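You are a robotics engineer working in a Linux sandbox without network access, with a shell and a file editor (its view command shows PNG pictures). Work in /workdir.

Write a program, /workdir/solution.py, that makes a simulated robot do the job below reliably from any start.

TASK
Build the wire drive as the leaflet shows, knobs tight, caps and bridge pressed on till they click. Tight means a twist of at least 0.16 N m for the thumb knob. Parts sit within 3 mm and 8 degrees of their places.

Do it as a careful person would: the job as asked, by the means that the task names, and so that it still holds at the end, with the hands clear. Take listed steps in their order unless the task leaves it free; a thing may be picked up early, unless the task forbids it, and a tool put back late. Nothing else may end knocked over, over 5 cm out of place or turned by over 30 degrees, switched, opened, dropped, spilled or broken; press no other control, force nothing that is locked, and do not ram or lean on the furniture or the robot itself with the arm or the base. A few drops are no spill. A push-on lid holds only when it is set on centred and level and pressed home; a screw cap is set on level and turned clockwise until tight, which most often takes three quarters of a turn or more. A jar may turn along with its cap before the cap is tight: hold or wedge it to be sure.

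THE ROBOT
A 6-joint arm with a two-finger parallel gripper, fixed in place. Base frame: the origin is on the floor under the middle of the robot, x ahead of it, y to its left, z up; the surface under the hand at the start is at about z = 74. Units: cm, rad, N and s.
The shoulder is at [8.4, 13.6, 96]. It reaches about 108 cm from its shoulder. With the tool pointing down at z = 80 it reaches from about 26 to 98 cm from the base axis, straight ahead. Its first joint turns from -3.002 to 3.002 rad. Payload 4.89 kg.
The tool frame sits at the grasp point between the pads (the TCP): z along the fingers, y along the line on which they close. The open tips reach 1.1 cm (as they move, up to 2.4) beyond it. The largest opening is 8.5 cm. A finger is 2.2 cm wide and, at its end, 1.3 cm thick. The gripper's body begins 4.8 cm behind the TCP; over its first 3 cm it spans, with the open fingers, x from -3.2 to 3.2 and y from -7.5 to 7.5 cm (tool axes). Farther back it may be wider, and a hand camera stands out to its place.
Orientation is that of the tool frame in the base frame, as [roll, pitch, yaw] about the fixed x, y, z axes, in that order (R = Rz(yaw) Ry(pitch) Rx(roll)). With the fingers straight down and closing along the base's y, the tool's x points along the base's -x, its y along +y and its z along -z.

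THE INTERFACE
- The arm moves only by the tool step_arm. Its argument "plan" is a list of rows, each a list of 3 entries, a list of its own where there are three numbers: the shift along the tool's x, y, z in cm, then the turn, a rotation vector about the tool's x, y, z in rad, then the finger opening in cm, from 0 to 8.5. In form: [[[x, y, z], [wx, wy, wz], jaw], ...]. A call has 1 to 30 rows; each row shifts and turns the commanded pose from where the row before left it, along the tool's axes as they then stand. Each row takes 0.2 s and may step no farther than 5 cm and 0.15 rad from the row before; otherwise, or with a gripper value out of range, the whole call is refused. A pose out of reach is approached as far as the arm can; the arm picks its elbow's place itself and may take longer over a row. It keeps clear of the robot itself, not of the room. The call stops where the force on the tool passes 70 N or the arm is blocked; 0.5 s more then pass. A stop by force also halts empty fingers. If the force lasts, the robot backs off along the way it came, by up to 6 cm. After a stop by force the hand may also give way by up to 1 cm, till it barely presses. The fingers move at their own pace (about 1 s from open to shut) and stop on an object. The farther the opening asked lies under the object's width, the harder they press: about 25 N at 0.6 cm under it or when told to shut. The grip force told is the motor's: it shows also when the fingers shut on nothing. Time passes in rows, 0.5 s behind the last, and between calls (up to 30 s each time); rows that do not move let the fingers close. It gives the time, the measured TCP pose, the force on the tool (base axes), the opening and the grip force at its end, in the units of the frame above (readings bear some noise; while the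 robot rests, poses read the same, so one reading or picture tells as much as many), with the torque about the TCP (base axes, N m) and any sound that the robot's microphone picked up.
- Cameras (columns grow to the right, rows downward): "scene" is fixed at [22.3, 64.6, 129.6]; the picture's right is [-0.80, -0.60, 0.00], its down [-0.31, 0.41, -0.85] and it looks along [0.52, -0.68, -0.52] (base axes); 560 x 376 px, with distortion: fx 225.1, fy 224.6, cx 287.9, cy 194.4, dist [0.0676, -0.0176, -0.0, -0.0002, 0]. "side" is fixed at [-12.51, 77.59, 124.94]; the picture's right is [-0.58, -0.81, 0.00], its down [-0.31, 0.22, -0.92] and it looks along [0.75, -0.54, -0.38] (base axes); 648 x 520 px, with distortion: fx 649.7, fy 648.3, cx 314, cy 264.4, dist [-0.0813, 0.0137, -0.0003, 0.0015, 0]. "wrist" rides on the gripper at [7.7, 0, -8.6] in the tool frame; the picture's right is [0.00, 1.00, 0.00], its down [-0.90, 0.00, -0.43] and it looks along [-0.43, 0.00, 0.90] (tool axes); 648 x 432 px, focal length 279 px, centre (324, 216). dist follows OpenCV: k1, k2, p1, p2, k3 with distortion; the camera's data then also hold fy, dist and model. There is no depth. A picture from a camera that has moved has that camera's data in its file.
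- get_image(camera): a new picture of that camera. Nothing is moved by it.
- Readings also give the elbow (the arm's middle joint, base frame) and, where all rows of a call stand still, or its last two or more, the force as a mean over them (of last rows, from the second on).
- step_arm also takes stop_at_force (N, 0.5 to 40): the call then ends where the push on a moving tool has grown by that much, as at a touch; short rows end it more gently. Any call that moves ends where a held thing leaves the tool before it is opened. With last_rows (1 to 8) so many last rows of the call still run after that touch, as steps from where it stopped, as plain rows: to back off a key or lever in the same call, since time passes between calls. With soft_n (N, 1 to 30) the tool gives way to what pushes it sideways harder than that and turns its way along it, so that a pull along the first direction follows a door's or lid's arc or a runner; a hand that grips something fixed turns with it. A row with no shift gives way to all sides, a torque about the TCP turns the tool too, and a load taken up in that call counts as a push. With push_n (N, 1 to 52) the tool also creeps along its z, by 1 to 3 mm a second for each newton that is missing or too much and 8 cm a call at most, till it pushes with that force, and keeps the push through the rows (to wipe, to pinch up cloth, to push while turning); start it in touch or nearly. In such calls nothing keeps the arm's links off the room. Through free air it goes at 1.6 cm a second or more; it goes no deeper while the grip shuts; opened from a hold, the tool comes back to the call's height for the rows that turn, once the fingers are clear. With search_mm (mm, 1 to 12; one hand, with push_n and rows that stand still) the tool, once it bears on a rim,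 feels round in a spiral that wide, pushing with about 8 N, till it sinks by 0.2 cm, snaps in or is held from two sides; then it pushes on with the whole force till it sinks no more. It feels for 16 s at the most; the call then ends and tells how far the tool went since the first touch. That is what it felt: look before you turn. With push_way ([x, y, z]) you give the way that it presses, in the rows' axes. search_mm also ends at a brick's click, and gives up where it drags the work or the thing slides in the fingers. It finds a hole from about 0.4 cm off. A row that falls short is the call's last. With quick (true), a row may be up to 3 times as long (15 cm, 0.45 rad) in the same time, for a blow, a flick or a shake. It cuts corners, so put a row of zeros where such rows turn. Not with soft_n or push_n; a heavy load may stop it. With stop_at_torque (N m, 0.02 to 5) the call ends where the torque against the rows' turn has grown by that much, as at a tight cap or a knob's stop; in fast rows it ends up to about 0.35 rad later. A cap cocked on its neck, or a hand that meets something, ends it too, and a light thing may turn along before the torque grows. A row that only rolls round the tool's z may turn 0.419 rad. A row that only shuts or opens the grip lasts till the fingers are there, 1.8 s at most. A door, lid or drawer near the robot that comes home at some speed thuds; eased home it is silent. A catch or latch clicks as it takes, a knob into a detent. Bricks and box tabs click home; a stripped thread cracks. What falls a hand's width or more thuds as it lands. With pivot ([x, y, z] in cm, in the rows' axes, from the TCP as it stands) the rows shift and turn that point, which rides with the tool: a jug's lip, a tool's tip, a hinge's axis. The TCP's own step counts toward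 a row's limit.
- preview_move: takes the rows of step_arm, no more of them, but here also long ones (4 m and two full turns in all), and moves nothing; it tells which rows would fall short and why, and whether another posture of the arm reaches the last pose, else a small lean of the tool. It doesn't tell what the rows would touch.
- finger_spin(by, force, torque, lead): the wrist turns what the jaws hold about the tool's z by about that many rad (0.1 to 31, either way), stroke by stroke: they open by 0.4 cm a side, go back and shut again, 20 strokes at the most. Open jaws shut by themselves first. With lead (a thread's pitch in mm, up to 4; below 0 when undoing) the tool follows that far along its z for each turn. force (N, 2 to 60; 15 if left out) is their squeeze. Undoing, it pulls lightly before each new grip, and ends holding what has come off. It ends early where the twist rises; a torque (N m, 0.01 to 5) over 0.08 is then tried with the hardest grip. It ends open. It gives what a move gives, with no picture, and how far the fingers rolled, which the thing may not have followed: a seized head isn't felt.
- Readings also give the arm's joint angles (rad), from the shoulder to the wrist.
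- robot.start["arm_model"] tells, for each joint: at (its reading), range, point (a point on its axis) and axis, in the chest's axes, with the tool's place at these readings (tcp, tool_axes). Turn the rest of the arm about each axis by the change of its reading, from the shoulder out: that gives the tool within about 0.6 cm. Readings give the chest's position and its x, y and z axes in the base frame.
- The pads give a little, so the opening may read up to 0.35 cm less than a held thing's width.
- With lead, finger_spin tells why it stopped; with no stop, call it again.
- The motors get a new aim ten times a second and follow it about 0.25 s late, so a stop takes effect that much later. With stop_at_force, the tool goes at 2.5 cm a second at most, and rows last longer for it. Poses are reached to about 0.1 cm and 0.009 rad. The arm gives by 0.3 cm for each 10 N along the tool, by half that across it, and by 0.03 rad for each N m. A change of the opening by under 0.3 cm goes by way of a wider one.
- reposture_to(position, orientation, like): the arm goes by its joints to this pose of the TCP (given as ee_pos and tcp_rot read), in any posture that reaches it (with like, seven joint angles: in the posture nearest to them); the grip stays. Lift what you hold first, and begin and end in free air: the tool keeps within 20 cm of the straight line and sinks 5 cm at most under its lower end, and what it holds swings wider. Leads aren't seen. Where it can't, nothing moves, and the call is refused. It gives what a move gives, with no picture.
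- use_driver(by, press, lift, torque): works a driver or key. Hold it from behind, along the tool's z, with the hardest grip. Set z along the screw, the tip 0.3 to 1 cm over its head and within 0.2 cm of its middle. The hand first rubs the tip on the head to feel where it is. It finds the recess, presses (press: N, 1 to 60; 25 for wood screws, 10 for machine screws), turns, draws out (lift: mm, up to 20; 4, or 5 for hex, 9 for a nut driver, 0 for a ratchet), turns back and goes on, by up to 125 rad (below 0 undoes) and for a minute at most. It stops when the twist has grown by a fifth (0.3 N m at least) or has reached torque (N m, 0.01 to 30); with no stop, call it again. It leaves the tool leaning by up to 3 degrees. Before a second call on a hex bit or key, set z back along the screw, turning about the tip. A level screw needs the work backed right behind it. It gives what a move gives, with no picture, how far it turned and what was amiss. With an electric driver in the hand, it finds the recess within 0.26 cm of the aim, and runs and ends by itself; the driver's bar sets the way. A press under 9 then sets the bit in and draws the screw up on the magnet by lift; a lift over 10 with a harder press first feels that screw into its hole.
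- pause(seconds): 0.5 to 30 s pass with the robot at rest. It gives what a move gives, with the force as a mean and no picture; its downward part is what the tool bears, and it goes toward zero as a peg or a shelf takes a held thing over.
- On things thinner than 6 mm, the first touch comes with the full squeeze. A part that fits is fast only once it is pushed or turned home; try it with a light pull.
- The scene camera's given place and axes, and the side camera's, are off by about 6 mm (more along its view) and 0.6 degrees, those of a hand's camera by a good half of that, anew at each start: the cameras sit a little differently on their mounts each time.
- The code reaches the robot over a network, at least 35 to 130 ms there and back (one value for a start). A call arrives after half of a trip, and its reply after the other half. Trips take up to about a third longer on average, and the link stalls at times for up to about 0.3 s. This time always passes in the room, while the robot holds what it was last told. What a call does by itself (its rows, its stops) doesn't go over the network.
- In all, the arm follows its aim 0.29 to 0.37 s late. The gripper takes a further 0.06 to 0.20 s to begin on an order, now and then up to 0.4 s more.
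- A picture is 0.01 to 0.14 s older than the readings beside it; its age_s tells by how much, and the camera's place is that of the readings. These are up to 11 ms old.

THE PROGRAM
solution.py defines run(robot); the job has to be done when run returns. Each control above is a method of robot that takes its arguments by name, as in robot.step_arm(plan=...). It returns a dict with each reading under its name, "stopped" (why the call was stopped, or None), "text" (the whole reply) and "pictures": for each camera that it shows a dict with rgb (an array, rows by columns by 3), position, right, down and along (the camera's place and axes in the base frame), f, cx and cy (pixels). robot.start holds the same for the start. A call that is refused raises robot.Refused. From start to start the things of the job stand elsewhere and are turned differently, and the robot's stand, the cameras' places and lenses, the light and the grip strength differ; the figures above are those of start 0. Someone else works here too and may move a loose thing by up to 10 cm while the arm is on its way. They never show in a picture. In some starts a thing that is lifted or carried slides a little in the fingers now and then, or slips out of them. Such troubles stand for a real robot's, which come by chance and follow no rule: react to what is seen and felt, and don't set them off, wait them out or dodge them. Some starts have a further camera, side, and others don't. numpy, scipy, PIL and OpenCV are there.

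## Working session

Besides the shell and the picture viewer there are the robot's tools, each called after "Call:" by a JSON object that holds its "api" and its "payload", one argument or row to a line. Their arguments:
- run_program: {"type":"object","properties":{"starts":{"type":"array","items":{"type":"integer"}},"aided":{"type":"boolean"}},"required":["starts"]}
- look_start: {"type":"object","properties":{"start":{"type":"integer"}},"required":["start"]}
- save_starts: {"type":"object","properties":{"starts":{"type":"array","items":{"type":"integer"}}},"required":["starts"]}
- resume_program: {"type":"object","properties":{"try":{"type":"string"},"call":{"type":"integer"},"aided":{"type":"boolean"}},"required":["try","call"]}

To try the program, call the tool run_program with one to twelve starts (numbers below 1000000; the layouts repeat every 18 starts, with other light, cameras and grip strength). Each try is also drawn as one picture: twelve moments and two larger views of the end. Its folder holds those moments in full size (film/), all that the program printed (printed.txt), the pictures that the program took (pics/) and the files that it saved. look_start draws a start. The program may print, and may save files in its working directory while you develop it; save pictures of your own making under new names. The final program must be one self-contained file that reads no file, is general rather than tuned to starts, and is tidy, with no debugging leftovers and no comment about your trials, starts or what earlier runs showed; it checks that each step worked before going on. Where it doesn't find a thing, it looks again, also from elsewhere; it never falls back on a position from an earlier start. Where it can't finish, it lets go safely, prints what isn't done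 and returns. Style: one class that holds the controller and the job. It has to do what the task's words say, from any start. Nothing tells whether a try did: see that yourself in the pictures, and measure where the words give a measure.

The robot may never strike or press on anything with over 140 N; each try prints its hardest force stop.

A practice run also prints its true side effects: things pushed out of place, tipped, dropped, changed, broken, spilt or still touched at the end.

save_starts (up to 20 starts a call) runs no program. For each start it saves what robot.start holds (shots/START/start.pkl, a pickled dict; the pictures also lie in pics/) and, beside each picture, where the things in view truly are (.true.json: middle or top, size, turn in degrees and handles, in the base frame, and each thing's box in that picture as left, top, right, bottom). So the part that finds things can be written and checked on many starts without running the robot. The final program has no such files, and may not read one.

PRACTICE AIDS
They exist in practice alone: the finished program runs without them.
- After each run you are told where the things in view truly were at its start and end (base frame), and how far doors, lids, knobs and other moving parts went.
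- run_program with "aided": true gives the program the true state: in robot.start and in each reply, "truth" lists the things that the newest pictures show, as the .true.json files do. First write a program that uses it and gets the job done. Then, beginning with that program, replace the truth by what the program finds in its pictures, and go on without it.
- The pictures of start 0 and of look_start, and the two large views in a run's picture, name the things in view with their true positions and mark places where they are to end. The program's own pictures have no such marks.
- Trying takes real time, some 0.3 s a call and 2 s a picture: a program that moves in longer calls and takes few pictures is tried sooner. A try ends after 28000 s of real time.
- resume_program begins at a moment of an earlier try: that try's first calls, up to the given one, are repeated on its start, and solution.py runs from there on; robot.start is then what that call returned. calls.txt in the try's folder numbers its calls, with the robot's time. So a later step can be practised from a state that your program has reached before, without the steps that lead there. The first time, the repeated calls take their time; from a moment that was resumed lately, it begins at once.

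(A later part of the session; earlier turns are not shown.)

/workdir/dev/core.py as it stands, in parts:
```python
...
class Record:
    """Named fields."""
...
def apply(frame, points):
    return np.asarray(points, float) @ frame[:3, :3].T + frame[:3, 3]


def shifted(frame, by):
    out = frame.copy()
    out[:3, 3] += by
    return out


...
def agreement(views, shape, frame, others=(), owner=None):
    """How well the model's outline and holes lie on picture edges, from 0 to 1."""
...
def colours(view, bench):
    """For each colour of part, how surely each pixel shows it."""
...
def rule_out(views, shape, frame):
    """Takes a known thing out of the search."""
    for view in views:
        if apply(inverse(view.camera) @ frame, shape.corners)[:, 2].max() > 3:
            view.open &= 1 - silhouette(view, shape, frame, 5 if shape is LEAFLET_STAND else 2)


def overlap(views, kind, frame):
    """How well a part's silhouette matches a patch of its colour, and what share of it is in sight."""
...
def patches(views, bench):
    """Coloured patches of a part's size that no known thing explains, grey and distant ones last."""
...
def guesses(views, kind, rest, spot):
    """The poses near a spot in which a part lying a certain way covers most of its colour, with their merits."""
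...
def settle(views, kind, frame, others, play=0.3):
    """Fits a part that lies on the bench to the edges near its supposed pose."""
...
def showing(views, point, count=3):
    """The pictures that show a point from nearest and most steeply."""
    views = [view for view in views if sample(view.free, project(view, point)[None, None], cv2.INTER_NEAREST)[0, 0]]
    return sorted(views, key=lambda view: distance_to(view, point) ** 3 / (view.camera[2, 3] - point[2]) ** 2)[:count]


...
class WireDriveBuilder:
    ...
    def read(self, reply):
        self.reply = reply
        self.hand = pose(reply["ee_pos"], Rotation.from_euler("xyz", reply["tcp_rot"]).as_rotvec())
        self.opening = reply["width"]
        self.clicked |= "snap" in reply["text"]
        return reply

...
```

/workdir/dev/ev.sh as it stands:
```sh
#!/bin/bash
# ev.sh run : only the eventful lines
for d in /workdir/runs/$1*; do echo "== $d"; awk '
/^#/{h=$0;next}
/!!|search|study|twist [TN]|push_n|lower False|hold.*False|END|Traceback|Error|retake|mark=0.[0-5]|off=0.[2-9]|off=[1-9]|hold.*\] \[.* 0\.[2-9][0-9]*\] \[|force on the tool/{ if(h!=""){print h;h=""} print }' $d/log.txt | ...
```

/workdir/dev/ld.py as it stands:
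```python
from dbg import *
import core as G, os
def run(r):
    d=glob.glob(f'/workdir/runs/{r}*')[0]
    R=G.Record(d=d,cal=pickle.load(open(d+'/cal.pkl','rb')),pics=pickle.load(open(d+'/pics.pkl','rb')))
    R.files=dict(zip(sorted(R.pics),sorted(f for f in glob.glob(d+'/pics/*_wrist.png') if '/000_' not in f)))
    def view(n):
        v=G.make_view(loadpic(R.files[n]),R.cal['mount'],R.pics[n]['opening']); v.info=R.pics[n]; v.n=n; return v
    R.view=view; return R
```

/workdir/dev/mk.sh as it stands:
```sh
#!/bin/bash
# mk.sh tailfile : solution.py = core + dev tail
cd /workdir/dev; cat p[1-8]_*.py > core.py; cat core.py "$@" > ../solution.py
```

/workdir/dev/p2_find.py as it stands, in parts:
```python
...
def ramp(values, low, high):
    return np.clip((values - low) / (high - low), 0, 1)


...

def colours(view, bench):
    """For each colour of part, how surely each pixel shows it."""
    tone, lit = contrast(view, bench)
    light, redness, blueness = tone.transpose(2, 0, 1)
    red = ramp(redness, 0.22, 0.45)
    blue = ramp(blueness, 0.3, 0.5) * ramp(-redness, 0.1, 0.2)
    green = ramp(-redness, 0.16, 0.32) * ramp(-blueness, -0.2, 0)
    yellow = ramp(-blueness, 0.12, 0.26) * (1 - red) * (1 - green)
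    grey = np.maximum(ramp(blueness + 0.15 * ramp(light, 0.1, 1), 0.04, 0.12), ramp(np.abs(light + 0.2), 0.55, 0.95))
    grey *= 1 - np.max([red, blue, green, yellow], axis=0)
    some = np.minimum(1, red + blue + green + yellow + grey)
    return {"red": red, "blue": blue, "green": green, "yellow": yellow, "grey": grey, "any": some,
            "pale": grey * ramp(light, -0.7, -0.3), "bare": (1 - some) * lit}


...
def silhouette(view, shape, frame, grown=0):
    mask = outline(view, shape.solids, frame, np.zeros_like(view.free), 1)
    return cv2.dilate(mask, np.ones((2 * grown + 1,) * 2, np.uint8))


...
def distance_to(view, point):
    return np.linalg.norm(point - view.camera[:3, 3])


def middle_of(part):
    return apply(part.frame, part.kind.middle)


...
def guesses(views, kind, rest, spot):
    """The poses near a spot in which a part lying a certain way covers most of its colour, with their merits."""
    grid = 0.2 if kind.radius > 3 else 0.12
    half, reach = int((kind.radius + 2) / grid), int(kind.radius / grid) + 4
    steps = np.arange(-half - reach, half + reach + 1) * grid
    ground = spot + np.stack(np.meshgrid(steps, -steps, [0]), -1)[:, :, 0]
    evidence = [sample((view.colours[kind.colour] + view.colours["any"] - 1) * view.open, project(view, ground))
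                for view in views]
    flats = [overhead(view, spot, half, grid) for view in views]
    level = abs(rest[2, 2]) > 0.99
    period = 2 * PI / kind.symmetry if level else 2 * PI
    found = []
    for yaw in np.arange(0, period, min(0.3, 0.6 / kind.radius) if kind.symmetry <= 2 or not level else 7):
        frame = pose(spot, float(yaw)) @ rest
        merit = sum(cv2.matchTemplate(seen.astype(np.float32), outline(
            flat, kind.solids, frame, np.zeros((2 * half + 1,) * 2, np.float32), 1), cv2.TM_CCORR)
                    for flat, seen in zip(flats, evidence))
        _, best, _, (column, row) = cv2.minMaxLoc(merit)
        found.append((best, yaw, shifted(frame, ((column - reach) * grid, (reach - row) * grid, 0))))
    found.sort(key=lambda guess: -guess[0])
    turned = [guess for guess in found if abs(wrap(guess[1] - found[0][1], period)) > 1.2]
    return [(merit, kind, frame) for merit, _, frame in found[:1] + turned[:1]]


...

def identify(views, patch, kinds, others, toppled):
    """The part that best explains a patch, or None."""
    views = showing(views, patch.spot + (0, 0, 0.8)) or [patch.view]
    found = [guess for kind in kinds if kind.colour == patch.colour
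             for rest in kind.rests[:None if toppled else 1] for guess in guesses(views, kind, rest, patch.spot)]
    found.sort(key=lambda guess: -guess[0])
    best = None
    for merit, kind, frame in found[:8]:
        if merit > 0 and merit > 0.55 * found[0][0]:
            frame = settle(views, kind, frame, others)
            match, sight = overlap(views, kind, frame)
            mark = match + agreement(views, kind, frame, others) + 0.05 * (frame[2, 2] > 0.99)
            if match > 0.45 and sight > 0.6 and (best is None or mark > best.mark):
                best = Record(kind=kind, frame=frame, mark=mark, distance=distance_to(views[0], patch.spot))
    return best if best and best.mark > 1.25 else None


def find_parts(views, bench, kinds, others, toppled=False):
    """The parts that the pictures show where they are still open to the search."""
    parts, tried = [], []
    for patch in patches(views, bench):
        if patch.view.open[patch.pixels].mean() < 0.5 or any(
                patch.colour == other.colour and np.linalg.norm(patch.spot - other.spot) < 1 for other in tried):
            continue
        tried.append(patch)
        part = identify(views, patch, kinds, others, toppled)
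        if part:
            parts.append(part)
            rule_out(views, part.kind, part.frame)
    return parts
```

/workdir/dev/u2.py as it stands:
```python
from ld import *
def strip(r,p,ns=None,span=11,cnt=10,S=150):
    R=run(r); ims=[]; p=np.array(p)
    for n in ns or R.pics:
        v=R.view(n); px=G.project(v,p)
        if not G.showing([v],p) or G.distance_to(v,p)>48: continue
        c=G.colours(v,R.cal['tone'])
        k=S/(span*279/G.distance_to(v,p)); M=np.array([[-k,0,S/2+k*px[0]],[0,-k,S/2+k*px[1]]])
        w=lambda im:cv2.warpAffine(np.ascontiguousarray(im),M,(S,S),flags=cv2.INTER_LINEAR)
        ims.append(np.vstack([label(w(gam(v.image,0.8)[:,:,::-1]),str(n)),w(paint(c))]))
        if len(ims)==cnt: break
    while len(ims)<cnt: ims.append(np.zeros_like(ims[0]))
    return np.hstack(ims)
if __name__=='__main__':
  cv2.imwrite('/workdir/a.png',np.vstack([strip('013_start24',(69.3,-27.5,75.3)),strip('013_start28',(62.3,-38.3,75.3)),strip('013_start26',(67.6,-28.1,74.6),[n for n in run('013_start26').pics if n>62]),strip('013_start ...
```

View /workdir/a.png

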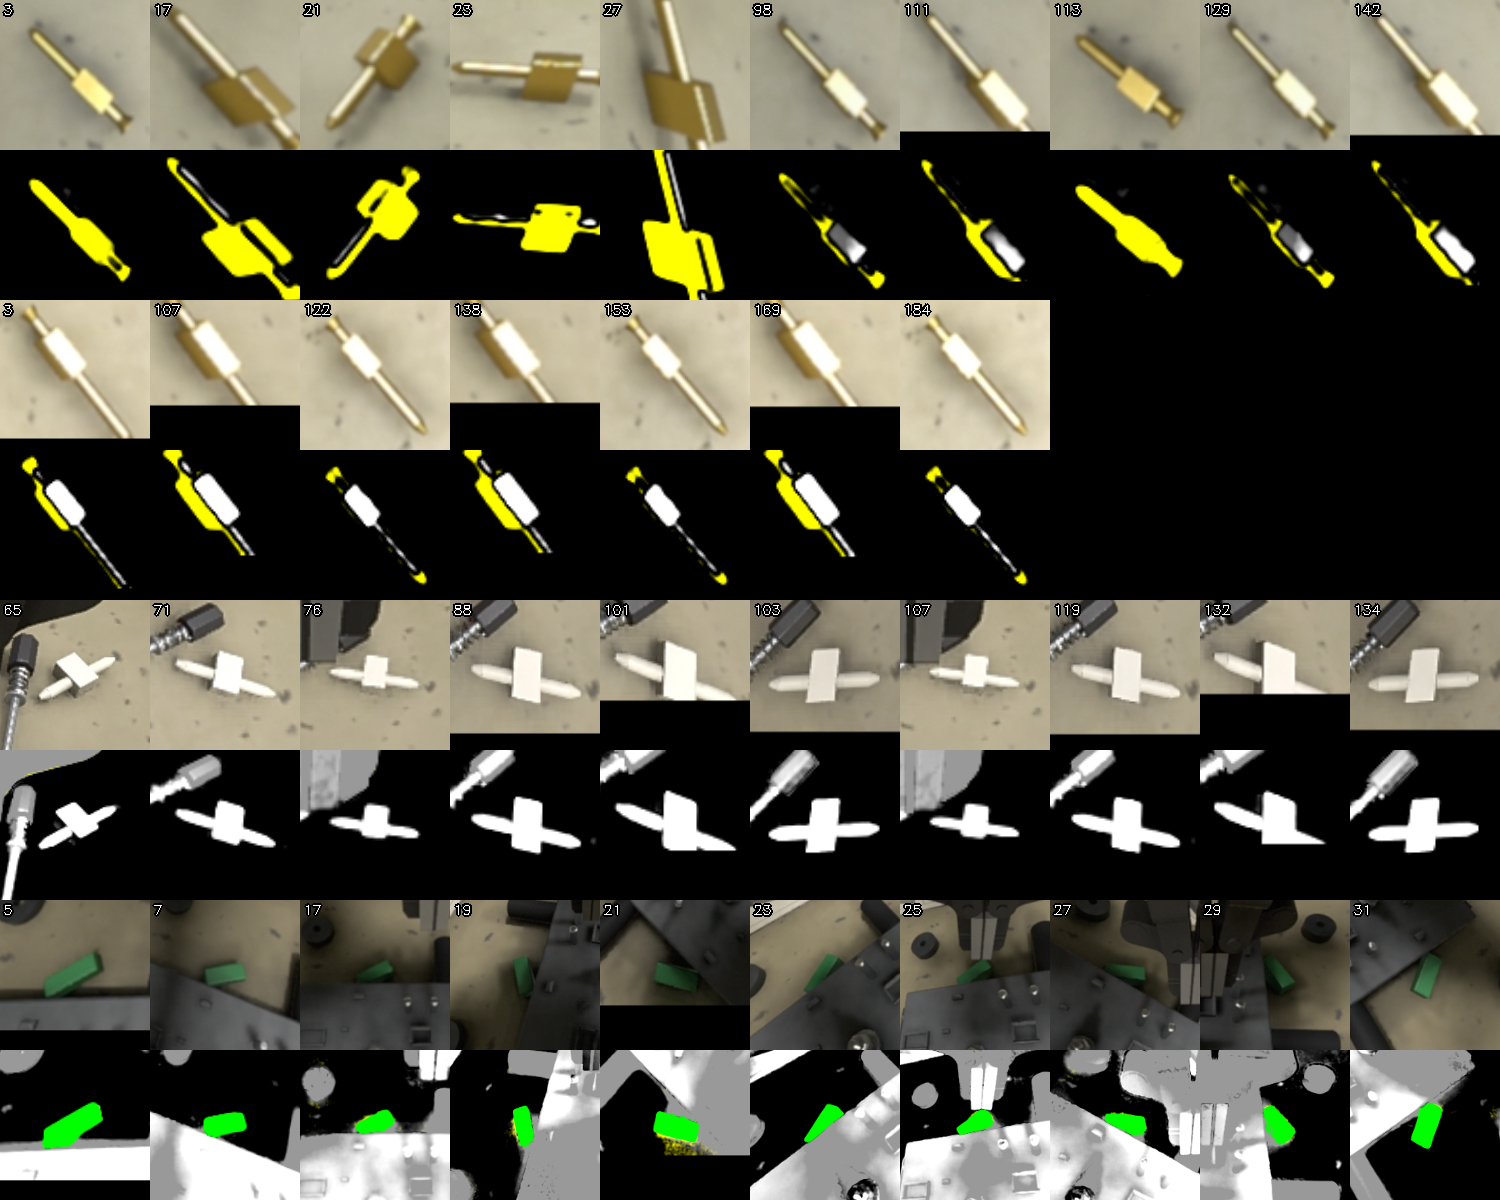

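```bash
cd /workdir/runs; for r in 013_start29 013_start27; do grep -n -A32 '<drive roll 4.5>\] t' $r*/log.txt | cut -c1-200 | head -50; done; echo; grep -h -A8 '<drive roll' 01[23]*/log.txt | grep -E 'step_arm|lower' | cut -c1-150 | head -70
```

```text
30:# 105 [<drive roll 4.5>] t 197.0 cpu 44
31-  grasp t 215.3 <drive roll [74.9 21.  74.5] up1.0 m1.68> {opening=5.34 mark=2.55 width=3.94} lean 0.0 w 3.93 21.1 TRUE[-0.04  0.02 -0.08] yaw-1 tilt0
32-  set_down [[0. 0. 0.]]
33-   . 114 step_arm {'stop_at_force': 3} [-9.61 15.32 -4.  ] F [-0.2, -0.2, 0.0] w 3.93 touch 
34-  grasp t 233.6 <drive roll [80.  20.1 74.5] up1.0 m1.66> {opening=5.34 mark=2.35 width=3.94} lean 0.0 w 4.0 22.1 TRUE[ 0.    0.01 -0.08] yaw-2 tilt0
35-  hold 125 True [0.92 0.92] [0. 0. 0.] [-0.  0. -0.] TRUE[ 0.01  0.03 -0.03] yaw-1 tilt0
36-   . 127 step_arm {'stop_at_force': 8} [0.04 0.07 0.91] F [-3.2, -0.1, 1.2] w 4.0 touch 
37-    . 128 step_arm {'push_n': 4, 'pivot': [0.036598283366954476, 0.004459393727742622, 2.5751556554473467]} [0.03 0.03 0.89] F [-4.7, -2.1, 3.1] w 4.0  
38-   twist None [0.03 0.03 0.89]
39-    . 129 step_arm {'push_n': 4, 'pivot': [0.036598283366954476, 0.004459393727742622, 2.5751556554473467]} [0.04 0.03 0.9 ] F [-4.8, -2.6, 3.5] w 4.0  
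40-   twist None [0.04 0.03 0.9 ]
41-   . 130 step_arm {'stop_at_force': 12} [-0.04  0.08  0.34] F [-0.9, 0.2, -1.0] w 4.0 touch 
42-  lower False [-0.04  0.08  0.34]
43-  hold 132 False [0.29 0.3 ] [-0.  0.  0.] [ 0.  0. -0.] TRUE[-0.02  0.04 -0.74] yaw-1 tilt1
44-  !! 132 insert the drive roll did not go onto its seat [64.86 10.49 83.44] t 250.0 None
45-recover []
46- set_down [[0. 0. 0.]]
47-  . 135 step_arm {'stop_at_force': 3} [  0.4  -10.71  -4.23] F [0.9, -0.3, 0.1] w 4.0 touch 
48:# 137 [<drive roll 4.5>] t 259.5 cpu 55
49-  grasp t 269.0 <drive roll [53.8 10.  74.5] up1.0 m1.80> {opening=5.34 mark=2.39 width=3.94} lean 0.0 w 4.03 22.8 TRUE[ 0.01  0.07 -0.08] yaw-1 tilt0
50-  hold 146 True [0.97 0.97] [ 0. -0.  0.] [-0. -0. -0.] TRUE[ 0.03 -0.03 -0.06] yaw-1 tilt0
51-   . 148 step_arm {'stop_at_force': 8} [0.05 0.02 0.01] F [0.3, 1.7, -0.2] w 4.03 touch 
52-  lower True [0.05 0.02 0.01]
53- seating [<drive roll 4.5> [pic152]] {mark=0.80 off=0.07} TRUE[-0.02  0.02  0.08] yaw-1 tilt0
54-# 152 [<thumb knob -4.5>] t 279.5 cpu 56
55-  grasp t 290.6 <thumb knob [82.2 -2.1 75. ] up1.0 m1.79> {opening=3.88 mark=2.33 width=2.48} lean 0.0 w 2.48 19.4 TRUE[-0.03 -0.02 -0.16] yaw0 tilt0
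56-  hold 162 True [0.79 0.78] [0. 0. 0.] [ 0. -0.  0.] TRUE[-0.01 -0.03 -0.12] yaw0 tilt0
57-   . 168 step_arm {'stop_at_force': 8} [-0.03  0.01  0.63] F [1.0, 2.9, 0.3] w 2.48 touch 
58-  lower True [-0.03  0.01  0.63]
59-  . 169 finger_spin {'by': 20, 'force': 15, 'torque': 0.22, 'lead': 1}  F [-1.1, 1.2, 0.2] w 3.73  ['fingers rolled: 18.326', 'strokes: 7']
60-  . 171 finger_spin {'by': 20, 'force': 15, 'torque': 0.22, 'lead': 1}  F [-0.1, 0.3, 0.2] w 3.65  ['fingers rolled: 15.708', 'strokes: 6']
61-  . 174 finger_spin {'by': 20, 'force': 15, 'torque': 0.22, 'lead': 1}  F [-0.5, 1.0, 0.1] w 3.73 the twist at the wrist rose to the torque asked for ['fingers rolled: 3.508', 'strokes: 4']
62- seating [<thumb knob -4.5> [pic177]] {mark=0.88 off=0.09} TRUE[-0.02  0.02  0.06] yaw0 tilt0
63-# 177 [<thumb knob 4.5>] t 471.0 cpu 58
64-  grasp t 483.4 <thumb knob [74. 71. 75.] up1.0 m1.78> {opening=3.88 mark=2.53 width=2.48} lean 0.35 w 2.47 18.8 TRUE[-0.05  0.02 -0.16] yaw0 tilt0
65-  set_down [[0. 0. 0.]]
66-   . 187 step_arm {'stop_at_force': 3} [-47.43  -0.68  -5.18] F [0.9, -0.3, 0.2] w 2.47 touch 
67-  grasp t 501.0 <thumb knob [64.  57.8 75. ] up1.0 m1.75> {opening=3.88 mark=2.40 width=2.48} lean 0.0 w 2.48 20.4 TRUE[ 0.01 -0.05 -0.16] yaw0 tilt0
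68-  hold 198 True [0.9  0.91] [ 0. -0.  0.] [0. 0. 0.] TRUE[ 0.01 -0.01 -0.12] yaw0 tilt0
69-   . 204 step_arm {'stop_at_force': 8} [-0.03 -0.01  0.6 ] F [-4.3, -0.7, 1.1] w 2.48 touch 
70-  lower True [-0.03 -0.01  0.6 ]
71-  . 205 finger_spin {'by': 20, 'force': 15, 'torque': 0.22, 'lead': 1}  F [-0.1, 0.2, -0.3] w 3.73  ['fingers rolled: 18.326', 'strokes: 7']
72-  . 207 finger_spin {'by': 20, 'force': 15, 'torque': 0.22, 'lead': 1}  F [-0.8, -0.3, -0.2] w 3.73  ['fingers rolled: 15.708', 'strokes: 6']
73-  . 209 finger_spin {'by': 20, 'force': 15, 'torque': 0.22, 'lead': 1}  F [-0.4, 0.0, 0.3] w 3.73 the twist at the wrist rose to the torque asked for ['fingers rolled: 3.613', 'strokes: 4']
74- seating [<thumb knob 4.5> [pic212]] {mark=0.89 off=0.09} TRUE[-0.02  0.02  0.06] yaw0 tilt0
75-# 212 [<left red arm -1.3>] t 679.5 cpu 61
76-   !! 218 grasp the fingers did not close on the left red arm [45.29 25.39 77.75] t 691.1 None
77-recover []
78-# 219 [<left red arm -1.3>] t 692.6 cpu 62
79-  search [left red arm]
31:# 108 [<drive roll 4.5>] t 214.1 cpu 53
32-  grasp t 225.8 <drive roll [ 89.  -19.4  74.5] up1.0 m1.39> {opening=5.34 mark=2.38 width=3.94} lean 0.0 w 3.99 22.7 TRUE[-0.01  0.04 -0.08] yaw1 tilt0
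33-  hold 118 True [0.55 0.55] [0. 0. 0.] [-0. -0.  0.] TRUE[-0.01  0.04 -0.08] yaw1 tilt0
34-   . 121 step_arm {'stop_at_force': 8} [0.1  0.05 0.91] F [-1.9, 1.0, -0.4] w 3.99 touch 
35-    . 122 step_arm {'push_n': 4, 'pivot': [0.04926477452120892, -0.003339116042880619, 2.579518182138898]} [ 0.06 -0.    0.92] F [-2.0, 3.2, 3.8] w 3.99  
36-   twist None [ 0.06 -0.    0.92]
37-    . 123 step_arm {'push_n': 4, 'pivot': [0.04926477452120892, -0.003339116042880619, 2.579518182138898]} [ 0.07 -0.01  0.88] F [-3.8, 2.7, 2.2] w 3.99  
38-   twist None [ 0.07 -0.01  0.88]
39-  lower True [ 0.05  0.   -0.07]
40- seating [<drive roll 4.5> [pic128]] {mark=0.57 off=0.10} TRUE[0.03 0.04 0.08] yaw-4 tilt0
41- seating [<drive roll 4.5> [pic128 pic130 pic132]] {mark=0.67 off=0.08} TRUE[0.03 0.04 0.08] yaw-4 tilt0
42-# 132 [<thumb knob -4.5>] t 256.4 cpu 54
43-  grasp t 267.0 <thumb knob [65.  41.9 75. ] up1.0 m1.51> {opening=3.88 mark=2.34 width=2.48} lean 0.0 w 2.49 19.4 TRUE[ 0.08  0.08 -0.16] yaw0 tilt0
44-  hold 141 True [0.67 0.66] [-0.  0. -0.] [-0.  0. -0.] TRUE[ 0.07 -0.01 -0.1 ] yaw0 tilt0
45-   . 143 step_arm {'stop_at_force': 8} [ 0.04 -0.02  0.6 ] F [0.1, -0.1, 0.4] w 2.49 touch 
46-  lower True [ 0.04 -0.02  0.6 ]
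47-  . 144 finger_spin {'by': 20, 'force': 15, 'torque': 0.22, 'lead': 1}  F [-0.2, 0.1, 0.0] w 3.72  ['fingers rolled: 18.326', 'strokes: 7']
48-  . 146 finger_spin {'by': 20, 'force': 15, 'torque': 0.22, 'lead': 1}  F [-0.1, -0.1, -0.4] w 3.72  ['fingers rolled: 15.708', 'strokes: 6']
49-  . 148 finger_spin {'by': 20, 'force': 15, 'torque': 0.22, 'lead': 1}  F [-0.8, 0.3, -0.3] w 3.72 the twist at the wrist rose to the torque asked for ['fingers rolled: 3.997', 'strokes: 4']
50- seating [<thumb knob -4.5> [pic151]] {mark=0.63 off=0.11} TRUE[0.03 0.03 0.06] yaw0 tilt0
51-# 151 [<thumb knob 4.5>] t 444.9 cpu 55
52-  grasp t 457.5 <thumb knob [ 67.5 -28.3  75. ] up1.0 m1.66> {opening=3.88 mark=2.37 width=2.48} lean 0.0 w 2.47 18.0 TRUE[-0.02  0.03 -0.16] yaw0 tilt0
53-  hold 161 True [0.65 0.68] [ 0. -0.  0.] [-0.  0.  0.] TRUE[-0.04  0.02 -0.06] yaw0 tilt0
54-   . 167 step_arm {'stop_at_force': 8} [ 0.03 -0.03  0.6 ] F [-0.2, 0.1, 0.5] w 2.47 touch 
55-  lower True [ 0.03 -0.03  0.6 ]
56-  . 168 finger_spin {'by': 20, 'force': 15, 'torque': 0.22, 'lead': 1}  F [-0.2, -0.4, -0.2] w 3.72  ['fingers rolled: 18.326', 'strokes: 7']
57-  . 170 finger_spin {'by': 20, 'force': 15, 'torque': 0.22, 'lead': 1}  F [-0.5, 0.4, -0.2] w 3.72  ['fingers rolled: 15.708', 'strokes: 6']
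58-  . 172 finger_spin {'by': 20, 'force': 15, 'torque': 0.22, 'lead': 1}  F [-0.4, -0.3, -0.2] w 3.72 the twist at the wrist rose to the torque asked for ['fingers rolled: 3.91', 'strokes: 4']
59- seating [<thumb knob 4.5> [pic175]] {mark=0.60 off=0.15} TRUE[0.03 0.04 0.06] yaw0 tilt0
60-# 175 [<left red arm -1.3>] t 638.5 cpu 57
61-  grasp t 657.6 <left red arm [80.3 58.4 74.7] up1.0 m1.72> {opening=3.30 mark=2.92 width=1.90} lean 0.0 w 1.86 22.4 TRUE[-0.03  0.07 -0.09] yaw-0 tilt0
62-  set_down [[4.1 0.2 0. ]]
63-   . 186 step_arm {'stop_at_force': 3} [-38.42   3.65  -3.  ] F [0.2, 0.8, 1.0] w 1.86 touch 

   . 123 step_arm {'stop_at_force': 8} [0.   0.01 0.  ] F [-0.1, -0.7, 0.7] w 3.99 touch 
  lower True [0.   0.01 0.  ]
  lower True [-0.09 -0.06 -0.01]
   . 175 step_arm {'stop_at_force': 8} [-0.05 -0.03  0.58] F [-0.7, -0.9, -0.7] w 2.48 touch 
  lower True [-0.05 -0.03  0.58]
  lower True [-0.06 -0.04 -0.  ]
   . 145 step_arm {'stop_at_force': 8} [-0.05  0.05 -0.02] F [0.5, 0.7, 0.3] w 3.97 touch 
  lower True [-0.05  0.05 -0.02]
   . 166 step_arm {'stop_at_force': 8} [0.14 0.04 0.85] F [0.1, 0.8, 0.7] w 2.46 touch 
   . 167 step_arm {'push_n': 8, 'search_mm': 3} [-0.02 -0.06  0.61] F [1.0, 2.7, 0.6] w 2.46 stopped in row 3: it sank and bears again, or is held fro
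  lower True [-0.02 -0.06  0.61]
   . 114 step_arm {'stop_at_force': 8} [-0.02 -0.03  0.  ] F [0.4, 1.3, 0.0] w 3.98 touch 
  lower True [-0.02 -0.03  0.  ]
   . 135 step_arm {'stop_at_force': 8} [-0.1   0.   -0.14] F [-0.8, 1.2, 1.3] w 4.01 touch 
  lower True [-0.1   0.   -0.14]
   . 152 step_arm {'stop_at_force': 12} [-0.05  0.    1.21] F [-0.2, 0.3, -0.6] w 2.47 touch 
   . 157 step_arm {'stop_at_force': 8} [-0.01 -0.14  0.99] F [-2.0, 1.7, 0.1] w 2.47 touch 
   . 158 step_arm {'push_n': 8, 'search_mm': 3} [-0.01 -0.13  0.98] F [0.8, 1.3, 0.9] w 2.47 stopped in row 3: it sank and bears again, or is held fro
   . 159 step_arm {'stop_at_force': 12} [-0.01 -0.13  0.98] F [-0.4, -0.1, 1.3] w 2.47 touch 
  lower False [-0.01 -0.13  0.98]
  lower True [-0.2  -0.03 -0.23]
   . 132 step_arm {'stop_at_force': 3} [-25.34  -5.59  -3.98] F [0.4, 0.1, 0.3] w 3.98 touch 
   . 149 step_arm {'stop_at_force': 8} [ 0.04 -0.03  0.  ] F [-0.9, 0.4, -0.3] w 4.02 touch 
  lower True [ 0.04 -0.03  0.  ]
   . 166 step_arm {'stop_at_force': 8} [-0.   -0.11  0.84] F [-3.3, 1.4, -4.0] w 2.48 touch 
   . 167 step_arm {'push_n': 8, 'search_mm': 3} [ 0.03 -0.11  0.86] F [1.2, 0.4, -0.9] w 2.48 stopped in row 3: it sank and bears again, or is held fr
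   . 168 step_arm {'stop_at_force': 12} [ 0.03 -0.1   0.86] F [1.1, 0.7, 1.4] w 2.48 touch 
  lower False [ 0.03 -0.1   0.86]
  . 112 step_arm {} [5.44 0.19 6.35] F [-1.1, 1.1, -0.1] w 3.01 stopped in row 10: the held thing left the tool; the commanded pose is now the measure
   . 124 step_arm {'stop_at_force': 8} [-0.04 -0.03 -0.05] F [0.4, 0.1, 0.3] w 3.96 touch 
  lower True [-0.04 -0.03 -0.05]
  . 161 step_arm {} [0.25 0.14 5.7 ] F [0.4, -0.7, -1.0] w 2.99 stopped in row 8: the held thing left the tool; the commanded pose is now the measured
   . 177 step_arm {'stop_at_force': 8} [-0.01  0.05  0.02] F [-1.4, 0.6, 0.1] w 4.01 touch 
  lower True [-0.01  0.05  0.02]
   . 193 step_arm {'stop_at_force': 8} [-0.03 -0.03  0.61] F [-0.6, 0.7, 1.4] w 2.47 touch 
  lower True [-0.03 -0.03  0.61]
   . 108 step_arm {'stop_at_force': 8} [ 0.02 -0.04 -0.  ] F [0.7, 0.4, 0.7] w 3.99 touch 
  lower True [ 0.02 -0.04 -0.  ]
   . 122 step_arm {} [-25.51  -5.57   4.55] F [0.9, 0.8, -0.7] w 2.88 stopped in row 8: the held thing left the tool; the commanded pose is now the me
   . 139 step_arm {'stop_at_force': 8} [ 0.02 -0.03  0.  ] F [-1.0, 0.6, 0.6] w 3.99 touch 
  lower True [ 0.02 -0.03  0.  ]
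   . 159 step_arm {'stop_at_force': 8} [-0.01 -0.01  0.63] F [0.8, 0.3, 0.7] w 2.47 touch 
  lower True [-0.01 -0.01  0.63]
   . 123 step_arm {'stop_at_force': 8} [ 0.03  0.01 -0.  ] F [0.1, 0.0, 0.1] w 4.0 touch 
  lower True [ 0.03  0.01 -0.  ]
   . 149 step_arm {'stop_at_force': 8} [-0.13  0.04 -0.02] F [1.7, 2.0, 0.5] w 4.02 touch 
  lower True [-0.13  0.04 -0.02]
   . 169 step_arm {'stop_at_force': 8} [-0.02  0.    0.62] F [-0.3, 0.5, 0.3] w 2.48 touch 
  lower True [-0.02  0.    0.62]
   . 104 step_arm {'stop_at_force': 8} [-0.06  0.02  0.01] F [-0.2, -0.2, 0.9] w 4.01 touch 
  lower True [-0.06  0.02  0.01]
   . 121 step_arm {'stop_at_force': 8} [0.1  0.05 0.91] F [-1.9, 1.0, -0.4] w 3.99 touch 
    . 122 step_arm {'push_n': 4, 'pivot': [0.04926477452120892, -0.003339116042880619, 2.579518182138898]} [ 0.06 -0.    0.92] F [-2.0, 3.2, 3.8] w 3.
    . 123 step_arm {'push_n': 4, 'pivot': [0.04926477452120892, -0.003339116042880619, 2.579518182138898]} [ 0.07 -0.01  0.88] F [-3.8, 2.7, 2.2] w 3.
  lower True [ 0.05  0.   -0.07]
   . 143 step_arm {'stop_at_force': 8} [ 0.04 -0.02  0.6 ] F [0.1, -0.1, 0.4] w 2.49 touch 
  lower True [ 0.04 -0.02  0.6 ]
   . 101 step_arm {'stop_at_force': 8} [ 0.01 -0.03 -0.  ] F [1.1, 0.0, -0.3] w 4.0 touch 
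  lower True [ 0.01 -0.03 -0.  ]
   . 114 step_arm {'stop_at_force': 3} [-9.61 15.32 -4.  ] F [-0.2, -0.2, 0.0] w 3.93 touch 
   . 127 step_arm {'stop_at_force': 8} [0.04 0.07 0.91] F [-3.2, -0.1, 1.2] w 4.0 touch 
    . 128 step_arm {'push_n': 4, 'pivot': [0.036598283366954476, 0.004459393727742622, 2.5751556554473467]} [0.03 0.03 0.89] F [-4.7, -2.1, 3.1] w 4.0
    . 129 step_arm {'push_n': 4, 'pivot': [0.036598283366954476, 0.004459393727742622, 2.5751556554473467]} [0.04 0.03 0.9 ] F [-4.8, -2.6, 3.5] w 4.0
   . 130 step_arm {'stop_at_force': 12} [-0.04  0.08  0.34] F [-0.9, 0.2, -1.0] w 4.0 touch 
  lower False [-0.04  0.08  0.34]
   . 148 step_arm {'stop_at_force': 8} [0.05 0.02 0.01] F [0.3, 1.7, -0.2] w 4.03 touch 
  lower True [0.05 0.02 0.01]
   . 168 step_arm {'stop_at_force': 8} [-0.03  0.01  0.63] F [1.0, 2.9, 0.3] w 2.48 touch 
  lower True [-0.03  0.01  0.63]
```

```bash
cd /workdir/dev; bash ev.sh 013_start26 220 | head -30; cat > v1.py <<'E'
from ld import *
for k in G.KINDS: print(k.name,k.middle.round(2),[ (r[2,:3].round(2).tolist(),round(r[2,3],2)) for r in k.rests])
R=run('013_start26')
V=[R.view(n) for n in (65,71,76)]
print(sorted(R.pics)[:40])
fx=[(G.HOUSING,R.cal['housing']),(G.HOUSING_FOOT,R.cal['housing']),(G.LEAFLET_STAND,R.cal['leaflet'])]
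for v in V: v.colours,v.open=G.colours(v,R.cal['tone']),v.free.copy()
for s,f in fx: G.rule_out(V,s,f)
b=R.cal['housing'][2,3]-3
print([t for t in R.pics[71]['truth'] if 'middle' in t['name']])
for patch in G.patches(V,b):
    if np.linalg.norm(patch.spot[:2]-(67.6,-28.1))<3:
        print(patch.colour,patch.spot,patch.area,patch.view.n)
        vs=G.showing(V,patch.spot+(0,0,.8))
        for k in G.KINDS:
          if k.colour=='grey':
            for rest in k.rests:
              for m,k,f in G.guesses(vs,k,rest,patch.spot):
                f=G.settle(vs,k,f,fx); print('   ',k.name,rest[2,:3].round(1),round(m),f[:3,3],np.round(G.overlap(vs,k,f),2),round(G.agreement(vs,k,f,fx),2))
        break
E
python v1.py
```

```text
== /workdir/runs/013_start26
# 52 [<middle guide 0.0>] t 115.6 cpu 45
  !! 62 insert the middle guide slipped out of the fingers [ 68.29 -10.85  87.11] t 133.1 the held thing left the tool
# 63 [<middle guide 0.0>] t 134.8 cpu 46
  search [middle guide]
   study [pic69] + [<thumb knob [ 67.5 -27.8  75.1] up1.0 m1.25> <drive roll [ 15.3 -20.   74.6] up1.0 m1.32>] - [<pressure roll [34.4  8.8 74.6] up1.0 m1.34>]
   study [pic76] + [] - [<thumb knob [ 67.5 -27.8  75.1] up1.0 m1.25>]
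   !! 103 search no middle guide was found [ 68.15 -40.01 106.72] t 256.4 None
# 104 [<middle guide 0.0>] t 272.8 cpu 156
  search [middle guide]
   study [pic107] + [<thumb knob [ 67.7 -27.8  75.1] up1.0 m1.30>] - []
   !! 134 search no middle guide was found [ 68.07 -40.11 107.  ] t 327.5 None
END 1 t 327.5 cpu 196
inlet guide [ 0.51 -0.    1.38] [([0.0, 0.0, 1.0], np.float64(0.0)), ([-0.0, -1.0, 0.0], np.float64(0.6)), ([0.0, 1.0, 0.0], np.float64(0.6)), ([-0.0, 0.0, -1.0], np.float64(2.6))]
middle guide [ 0.   -0.    1.39] [([0.0, 0.0, 1.0], np.float64(0.0)), ([-0.0, -1.0, 0.0], np.float64(0.6)), ([0.0, 1.0, 0.0], np.float64(0.6)), ([-0.0, 0.0, -1.0], np.float64(2.6)), ([0.52, 0.0, 0.86], np.float64(0.41)), ([-0.52, 0.0, 0.86], np.float64(0.41))]
outlet guide [ 0.51 -0.    1.38] [([0.0, 0.0, 1.0], np.float64(0.0)), ([-0.0, -1.0, 0.0], np.float64(0.6)), ([0.0, 1.0, 0.0], np.float64(0.6)), ([-0.0, 0.0, -1.0], np.float64(2.6))]
drive roll [-0.  -0.   0.6] [([0.0, 0.0, 1.0], np.float64(0.0)), ([-0.0, 0.0, -1.0], np.float64(1.2)), ([-1.0, 0.0, 0.0], np.float64(1.97))]
thumb knob [-0.  -0.   1.1] [([0.0, 0.0, 1.0], np.float64(0.0)), ([-0.0, 0.0, -1.0], np.float64(2.04)), ([-0.98, 0.0, 0.18], np.float64(1.03))]
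left red arm [-4.09 -0.22  0.75] [([0.0, 0.0, 1.0], np.float64(0.0)), ([-0.0, -1.0, 0.0], np.float64(1.09)), ([0.0, 1.0, 0.0], np.float64(1.69)), ([-0.27, -0.49, -0.83], np.float64(1.62))]
right red arm [ 4.09 -0.22  0.75] [([0.0, 0.0, 1.0], np.float64(0.0)), ([-0.0, -1.0, 0.0], np.float64(1.09)), ([0.0, 1.0, 0.0], np.float64(1.69)), ([0.27, -0.49, -0.83], np.float64(1.62))]
green bridge [0.   0.   0.83] [([0.0, 0.0, 1.0], np.float64(0.0)), ([0.0, 1.0, 0.0], np.float64(0.79)), ([-0.0, -1.0, 0.0], np.float64(0.79)), ([-0.0, 0.0, -1.0], np.float64(1.66)), ([1.0, 0.0, 0.0], np.float64(2.09)), ([-1.0, 0.0, 0.0], np.float64(2.09))]
pressure roll [-0.  -0.   0.6] [([0.0, 0.0, 1.0], np.float64(0.0)), ([-0.0, 0.0, -1.0], np.float64(1.2)), ([-1.0, 0.0, 0.0], np.float64(1.98))]
yellow cap [-0.   -0.    0.81] [([0.0, 0.0, 1.0], np.float64(0.0)), ([-0.0, 0.0, -1.0], np.float64(1.29)), ([-1.0, 0.0, 0.0], np.float64(0.94))]
tensioner [ 7.08 -0.    0.84] [([0.0, 0.0, 1.0], np.float64(0.04)), ([0.01, 1.0, -0.0], np.float64(0.8)), ([0.01, -1.0, 0.0], np.float64(0.8)), ([0.01, 0.0, -1.0], np.float64(1.61)), ([-0.02, 0.71, -0.71], np.float64(1.7)), ([-0.02, -0.71, -0.71], np.float64(1.7)), ([-0.02, -0.71, 0.71], np.float64(0.57)), ([-0.02, 0.71, 0.71], np.float64(0.57))]
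[3, 5, 7, 9, 11, 13, 15, 17, 19, 21, 23, 25, 27, 29, 31, 33, 38, 41, 48, 50, 52, 54, 60, 65, 67, 69, 71, 73, 76, 78, 80, 82, 84, 86, 88, 91, 93, 95, 97, 99]
[{'name': 'middle guide', 'centre': [67.6, -28.1, 74.6], 'size': [6.4, 1.2, 2.6], 'yaw': 60.0, 'tilt': 90, 'foot_top_z': [74.0, 75.2]}]
grey [ 67.606 -28.123  73.978] 5.937049684829079 65
    middle guide [0. 0. 1.] 292 [ 67.112 -27.651  73.978] [0.6 1. ] 0.62
    middle guide [0. 0. 1.] 97 [ 67.619 -28.053  73.978] [0.45 1.  ] 0.36
    middle guide [-0. -1.  0.] 371 [ 68.809 -28.731  74.578] [0.73 1.  ] 0.85
    middle guide [-0. -1.  0.] 255 [ 66.057 -27.163  74.578] [0.61 1.  ] 0.71
    middle guide [0. 1. 0.] 348 [ 68.809 -28.73   74.578] [0.73 1.  ] 0.85
    middle guide [0. 1. 0.] 250 [ 66.057 -27.163  74.578] [0.61 1.  ] 0.71
    middle guide [-0.  0. -1.] 368 [ 67.35  -27.847  76.578] [0.7 1. ] 0.68
    middle guide [-0.  0. -1.] 68 [ 67.198 -27.711  76.578] [0.42 1.  ] 0.39
    middle guide [0.5 0.  0.9] 286 [ 67.601 -27.431  74.391] [0.6 1. ] 0.45
    middle guide [0.5 0.  0.9] 244 [ 66.604 -27.888  74.391] [0.57 1.  ] 0.51
    middle guide [-0.5  0.   0.9] 287 [ 67.597 -27.429  74.391] [0.6 1. ] 0.46
    middle guide [-0.5  0.   0.9] 243 [ 66.503 -28.062  74.391] [0.56 1.  ] 0.52
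    drive roll [0. 0. 1.] -30 [ 69.685 -27.87   73.978] [0.36 1.  ] 0.4
    drive roll [-0.  0. -1.] -30 [ 69.685 -27.87   75.178] [0.36 1.  ] 0.4
    drive roll [-1.  0.  0.] 539 [ 66.848 -26.979  75.948] [0.53 1.  ] 0.47
    drive roll [-1.  0.  0.] 517 [ 68.146 -26.957  75.948] [0.55 1.  ] 0.43
    thumb knob [0. 0. 1.] 755 [ 67.483 -27.714  73.978] [0.59 1.  ] 0.58
    thumb knob [-0.  0. -1.] 745 [ 67.477 -28.053  76.018] [0.57 1.  ] 0.43
    thumb knob [-1.   0.   0.2] 902 [ 66.491 -28.146  75.012] [0.63 1.  ] 0.51
    thumb knob [-1.   0.   0.2] 856 [ 67.301 -26.811  75.012] [0.61 1.  ] 0.52
    pressure roll [0. 0. 1.] -31 [ 69.105 -27.593  73.978] [0.39 1.  ] 0.45
    pressure roll [-0.  0. -1.] -31 [ 69.105 -27.593  75.178] [0.39 1.  ] 0.45
    pressure roll [-1.  0.  0.] 524 [ 68.178 -26.945  75.958] [0.55 1.  ] 0.45
    pressure roll [-1.  0.  0.] 520 [ 66.658 -27.318  75.958] [0.52 1.  ] 0.4
    tensioner [0. 0. 1.] 436 [ 68.135 -16.908  74.015] [0.76 1.  ] 0.81
    tensioner [0. 0. 1.] 212 [ 71.378 -28.152  74.015] [0.6 1. ] 0.6
    tensioner [ 0.  1. -0.] 424 [ 68.951 -16.722  74.778] [0.76 1.  ] 0.76
    tensioner [ 0.  1. -0.] 231 [ 70.7   -28.545  74.778] [0.6 1. ] 0.6
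    tensioner [ 0. -1.  0.] 423 [ 67.385 -17.2    74.778] [0.76 1.  ] 0.71
    tensioner [ 0. -1.  0.] 231 [ 72.212 -27.986  74.778] [0.6 1. ] 0.63
    tensioner [ 0.  0. -1.] 388 [ 68.131 -16.9    75.588] [0.75 1.  ] 0.83
    tensioner [ 0.  0. -1.] 238 [ 71.447 -28.156  75.588] [0.61 1.  ] 0.61
    tensioner [-0.   0.7 -0.7] 378 [ 68.591 -16.784  75.675] [0.71 1.  ] 0.68
    tensioner [-0.   0.7 -0.7] 215 [ 70.801 -28.261  75.675] [0.59 1.  ] 0.59
    tensioner [-0.  -0.7 -0.7] 393 [ 67.413 -17.045  75.675] [0.66 1.  ] 0.66
    tensioner [-0.  -0.7 -0.7] 215 [ 71.909 -27.889  75.675] [0.59 1.  ] 0.59
    tensioner [-0.  -0.7  0.7] 386 [ 67.364 -17.102  74.543] [0.66 1.  ] 0.69
    tensioner [-0.  -0.7  0.7] 207 [ 71.983 -27.872  74.543] [0.59 1.  ] 0.57
    tensioner [-0.   0.7  0.7] 400 [ 68.959 -16.666  74.543] [0.68 1.  ] 0.69
    tensioner [-0.   0.7  0.7] 212 [ 77.413 -23.467  74.543] [0.44 1.  ] 0.44
```

```bash
cd /workdir/dev; python - <<'E'
import re
s=open('p2_find.py').read()
s=s.replace('''    grey = np.maximum(ramp(blueness''','''    yellow = np.maximum(yellow, glare(yellow, ramp(light, 0.08, 0.2) * (1 - np.max([red, blue, green], axis=0))))
    grey = np.maximum(ramp(blueness''')
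s=s.replace('''def colours(view, bench):''','''def glare(yellow, bright):
    """Those bright patches that are shot through with yellow: brass that mirrors a lamp."""
    mask = cv2.morphologyEx((yellow + bright > 0.4).astype(np.uint8), cv2.MORPH_CLOSE, np.ones((3, 3)))
    labels = cv2.connectedComponents(mask)[1]
    share = np.bincount(labels.ravel(), yellow.ravel()) / np.bincount(labels.ravel())
    return mask * (share[labels] > 0.1) * np.minimum(1, bright + yellow)


def colours(view, bench):''')
s=s.replace("found.append((best, yaw, shifted(","found.append((best * grid ** 2, yaw, shifted(")
old=s[s.index('def identify('):s.index('def find_parts(')]
new='''def likeness(views, kind, frame, others):
    """A mark for a supposed part: its colour, its outline and the holes that it should show."""
    match, sight = overlap(views, kind, frame)
    if match < 0.45 or sight < 0.6:
        return 0.0
    holes = [agreement(views, kind, frame, others, len(kind.solids) + index) for index in range(len(kind.holes))]
    return match + agreement(views, kind, frame, others) + 0.05 * (frame[2, 2] > 0.99) \\
        + 0.4 * max(0, max(holes, default=0) - 0.4)


def identify(views, patch, kinds, upset, others):
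    """The part that best explains a patch, or None. Parts of the upset kinds may lie any way up."""
    views = showing(views, patch.spot + (0, 0, 0.8)) or [patch.view]
    found = [guess for kind in kinds if kind.colour == patch.colour
             for rest in kind.rests[:None if kind in upset else 1] for guess in guesses(views, kind, rest, patch.spot)]
    found = sorted((guess for guess in found if silhouette(patch.view, *guess[1:], 2)[patch.pixels].mean() > 0.3),
                   key=lambda guess: -guess[0])
    parts = []
    for merit, kind, frame in found[:12]:
        if merit > 0 and merit > 0.55 * found[0][0]:
            frame = settle(views, kind, frame, others)
            parts.append(Record(kind=kind, frame=frame, mark=likeness(views, kind, frame, others),
                                distance=distance_to(views[0], patch.spot)))
    return max((part for part in parts if part.mark > 1.25), key=lambda part: part.mark, default=None)


'''
s=s.replace(old,new)
s=s.replace("def find_parts(views, bench, kinds, others, toppled=False):","def find_parts(views, bench, kinds, upset, others):")
s=s.replace("identify(views, patch, kinds, others, toppled)","identify(views, patch, kinds, upset, others)")
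open('p2_find.py','w').write(s)
E
bash mk.sh tail_log.py; python u2.py
cat > v2.py <<'E'
from ld import *
import time,collections
def truthall(R,upto):
    T={}
    out=[]
    for n in R.pics:
        if n<=upto:
            for t in R.pics[n]['truth']:
                if t['name'] in [k.name for k in G.KINDS] and not any(o['name']==t['name'] and np.linalg.norm(np.subtract(o['centre'],t['centre']))<1 for o in out): out.append(t)
    return out
def test(r):
    R=run(r); ns=[n for n in R.pics if n<=31]
    V=[R.view(n) for n in ns]
    fx=[(G.HOUSING,R.cal['housing']),(G.HOUSING_FOOT,R.cal['housing']),(G.LEAFLET_STAND,R.cal['leaflet'])]
    t0=time.time()
    for v in V: v.colours,v.open=G.colours(v,R.cal['tone']),v.free.copy()
    for s,f in fx: G.rule_out(V,s,f)
    P=G.find_parts(V,R.cal['housing'][2,3]-3,G.KINDS,[],fx)
    T=truthall(R,31); miss=[];ok=[]
    for t in T:
        m=[p for p in P if p.kind.name==t['name'] and np.linalg.norm(G.apply(p.frame,(p.kind.corners.min(0)+p.kind.corners.max(0))/2)-t['centre'])<0.8]
        if m: P.remove(m[0]); ok.append(m[0].mark)
        else: miss.append((t['name'],t['centre']))
    print(r,len(ok),'minmark',np.round(sorted(ok)[:3],2),'MISS',miss,'FALSE',[(p.kind.name,G.middle_of(p).round(1),round(p.mark,2)) for p in P],round(time.time()-t0),flush=True)
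if __name__=='__main__':
    import multiprocessing as mp
    cv2.setNumThreads(1)
    rs=[os.path.basename(d) for a in sys.argv[1:] for d in sorted(glob.glob(f'/workdir/runs/{a}*'))]
    with mp.Pool(2) as p: p.map(test,rs,1)
E
OMP_NUM_THREADS=1 python v2.py 011 012 013
```

```text
011_start18 16 minmark [1.49 1.68 1.74] MISS [] FALSE [] 24
011_start19 16 minmark [1.51 1.72 1.73] MISS [] FALSE [('middle guide', array([35.6,  0.3, 75.3]), np.float64(1.28)), ('pressure roll', array([34.2,  9.1, 74.5]), np.float64(1.4))] 32
012_start20 16 minmark [1.67 1.69 1.73] MISS [] FALSE [] 26
012_start21 16 minmark [1.5  1.61 1.73] MISS [] FALSE [('thumb knob', array([40.2, -1.5, 75.1]), np.float64(1.32))] 24
012_start22 16 minmark [1.63 1.67 1.7 ] MISS [] FALSE [] 22
012_start23 16 minmark [1.47 1.49 1.56] MISS [] FALSE [] 22
013_start22 16 minmark [1.6  1.69 1.7 ] MISS [] FALSE [] 19
013_start23 16 minmark [1.48 1.51 1.55] MISS [] FALSE [] 25
013_start24 16 minmark [1.5  1.54 1.55] MISS [] FALSE [] 22
013_start25 16 minmark [1.56 1.71 1.72] MISS [] FALSE [] 18
013_start26 16 minmark [1.68 1.7  1.73] MISS [] FALSE [('drive roll', array([34.3,  1. , 74.6]), np.float64(1.42)), ('pressure roll', array([34.4,  8.8, 74.6]), np.float64(1.34))] 22
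013_start27 16 minmark [1.45 1.56 1.57] MISS [] FALSE [] 24
013_start28 16 minmark [1.39 1.52 1.57] MISS [] FALSE [] 21
013_start29 16 minmark [1.61 1.71 1.71] MISS [] FALSE [] 20
```

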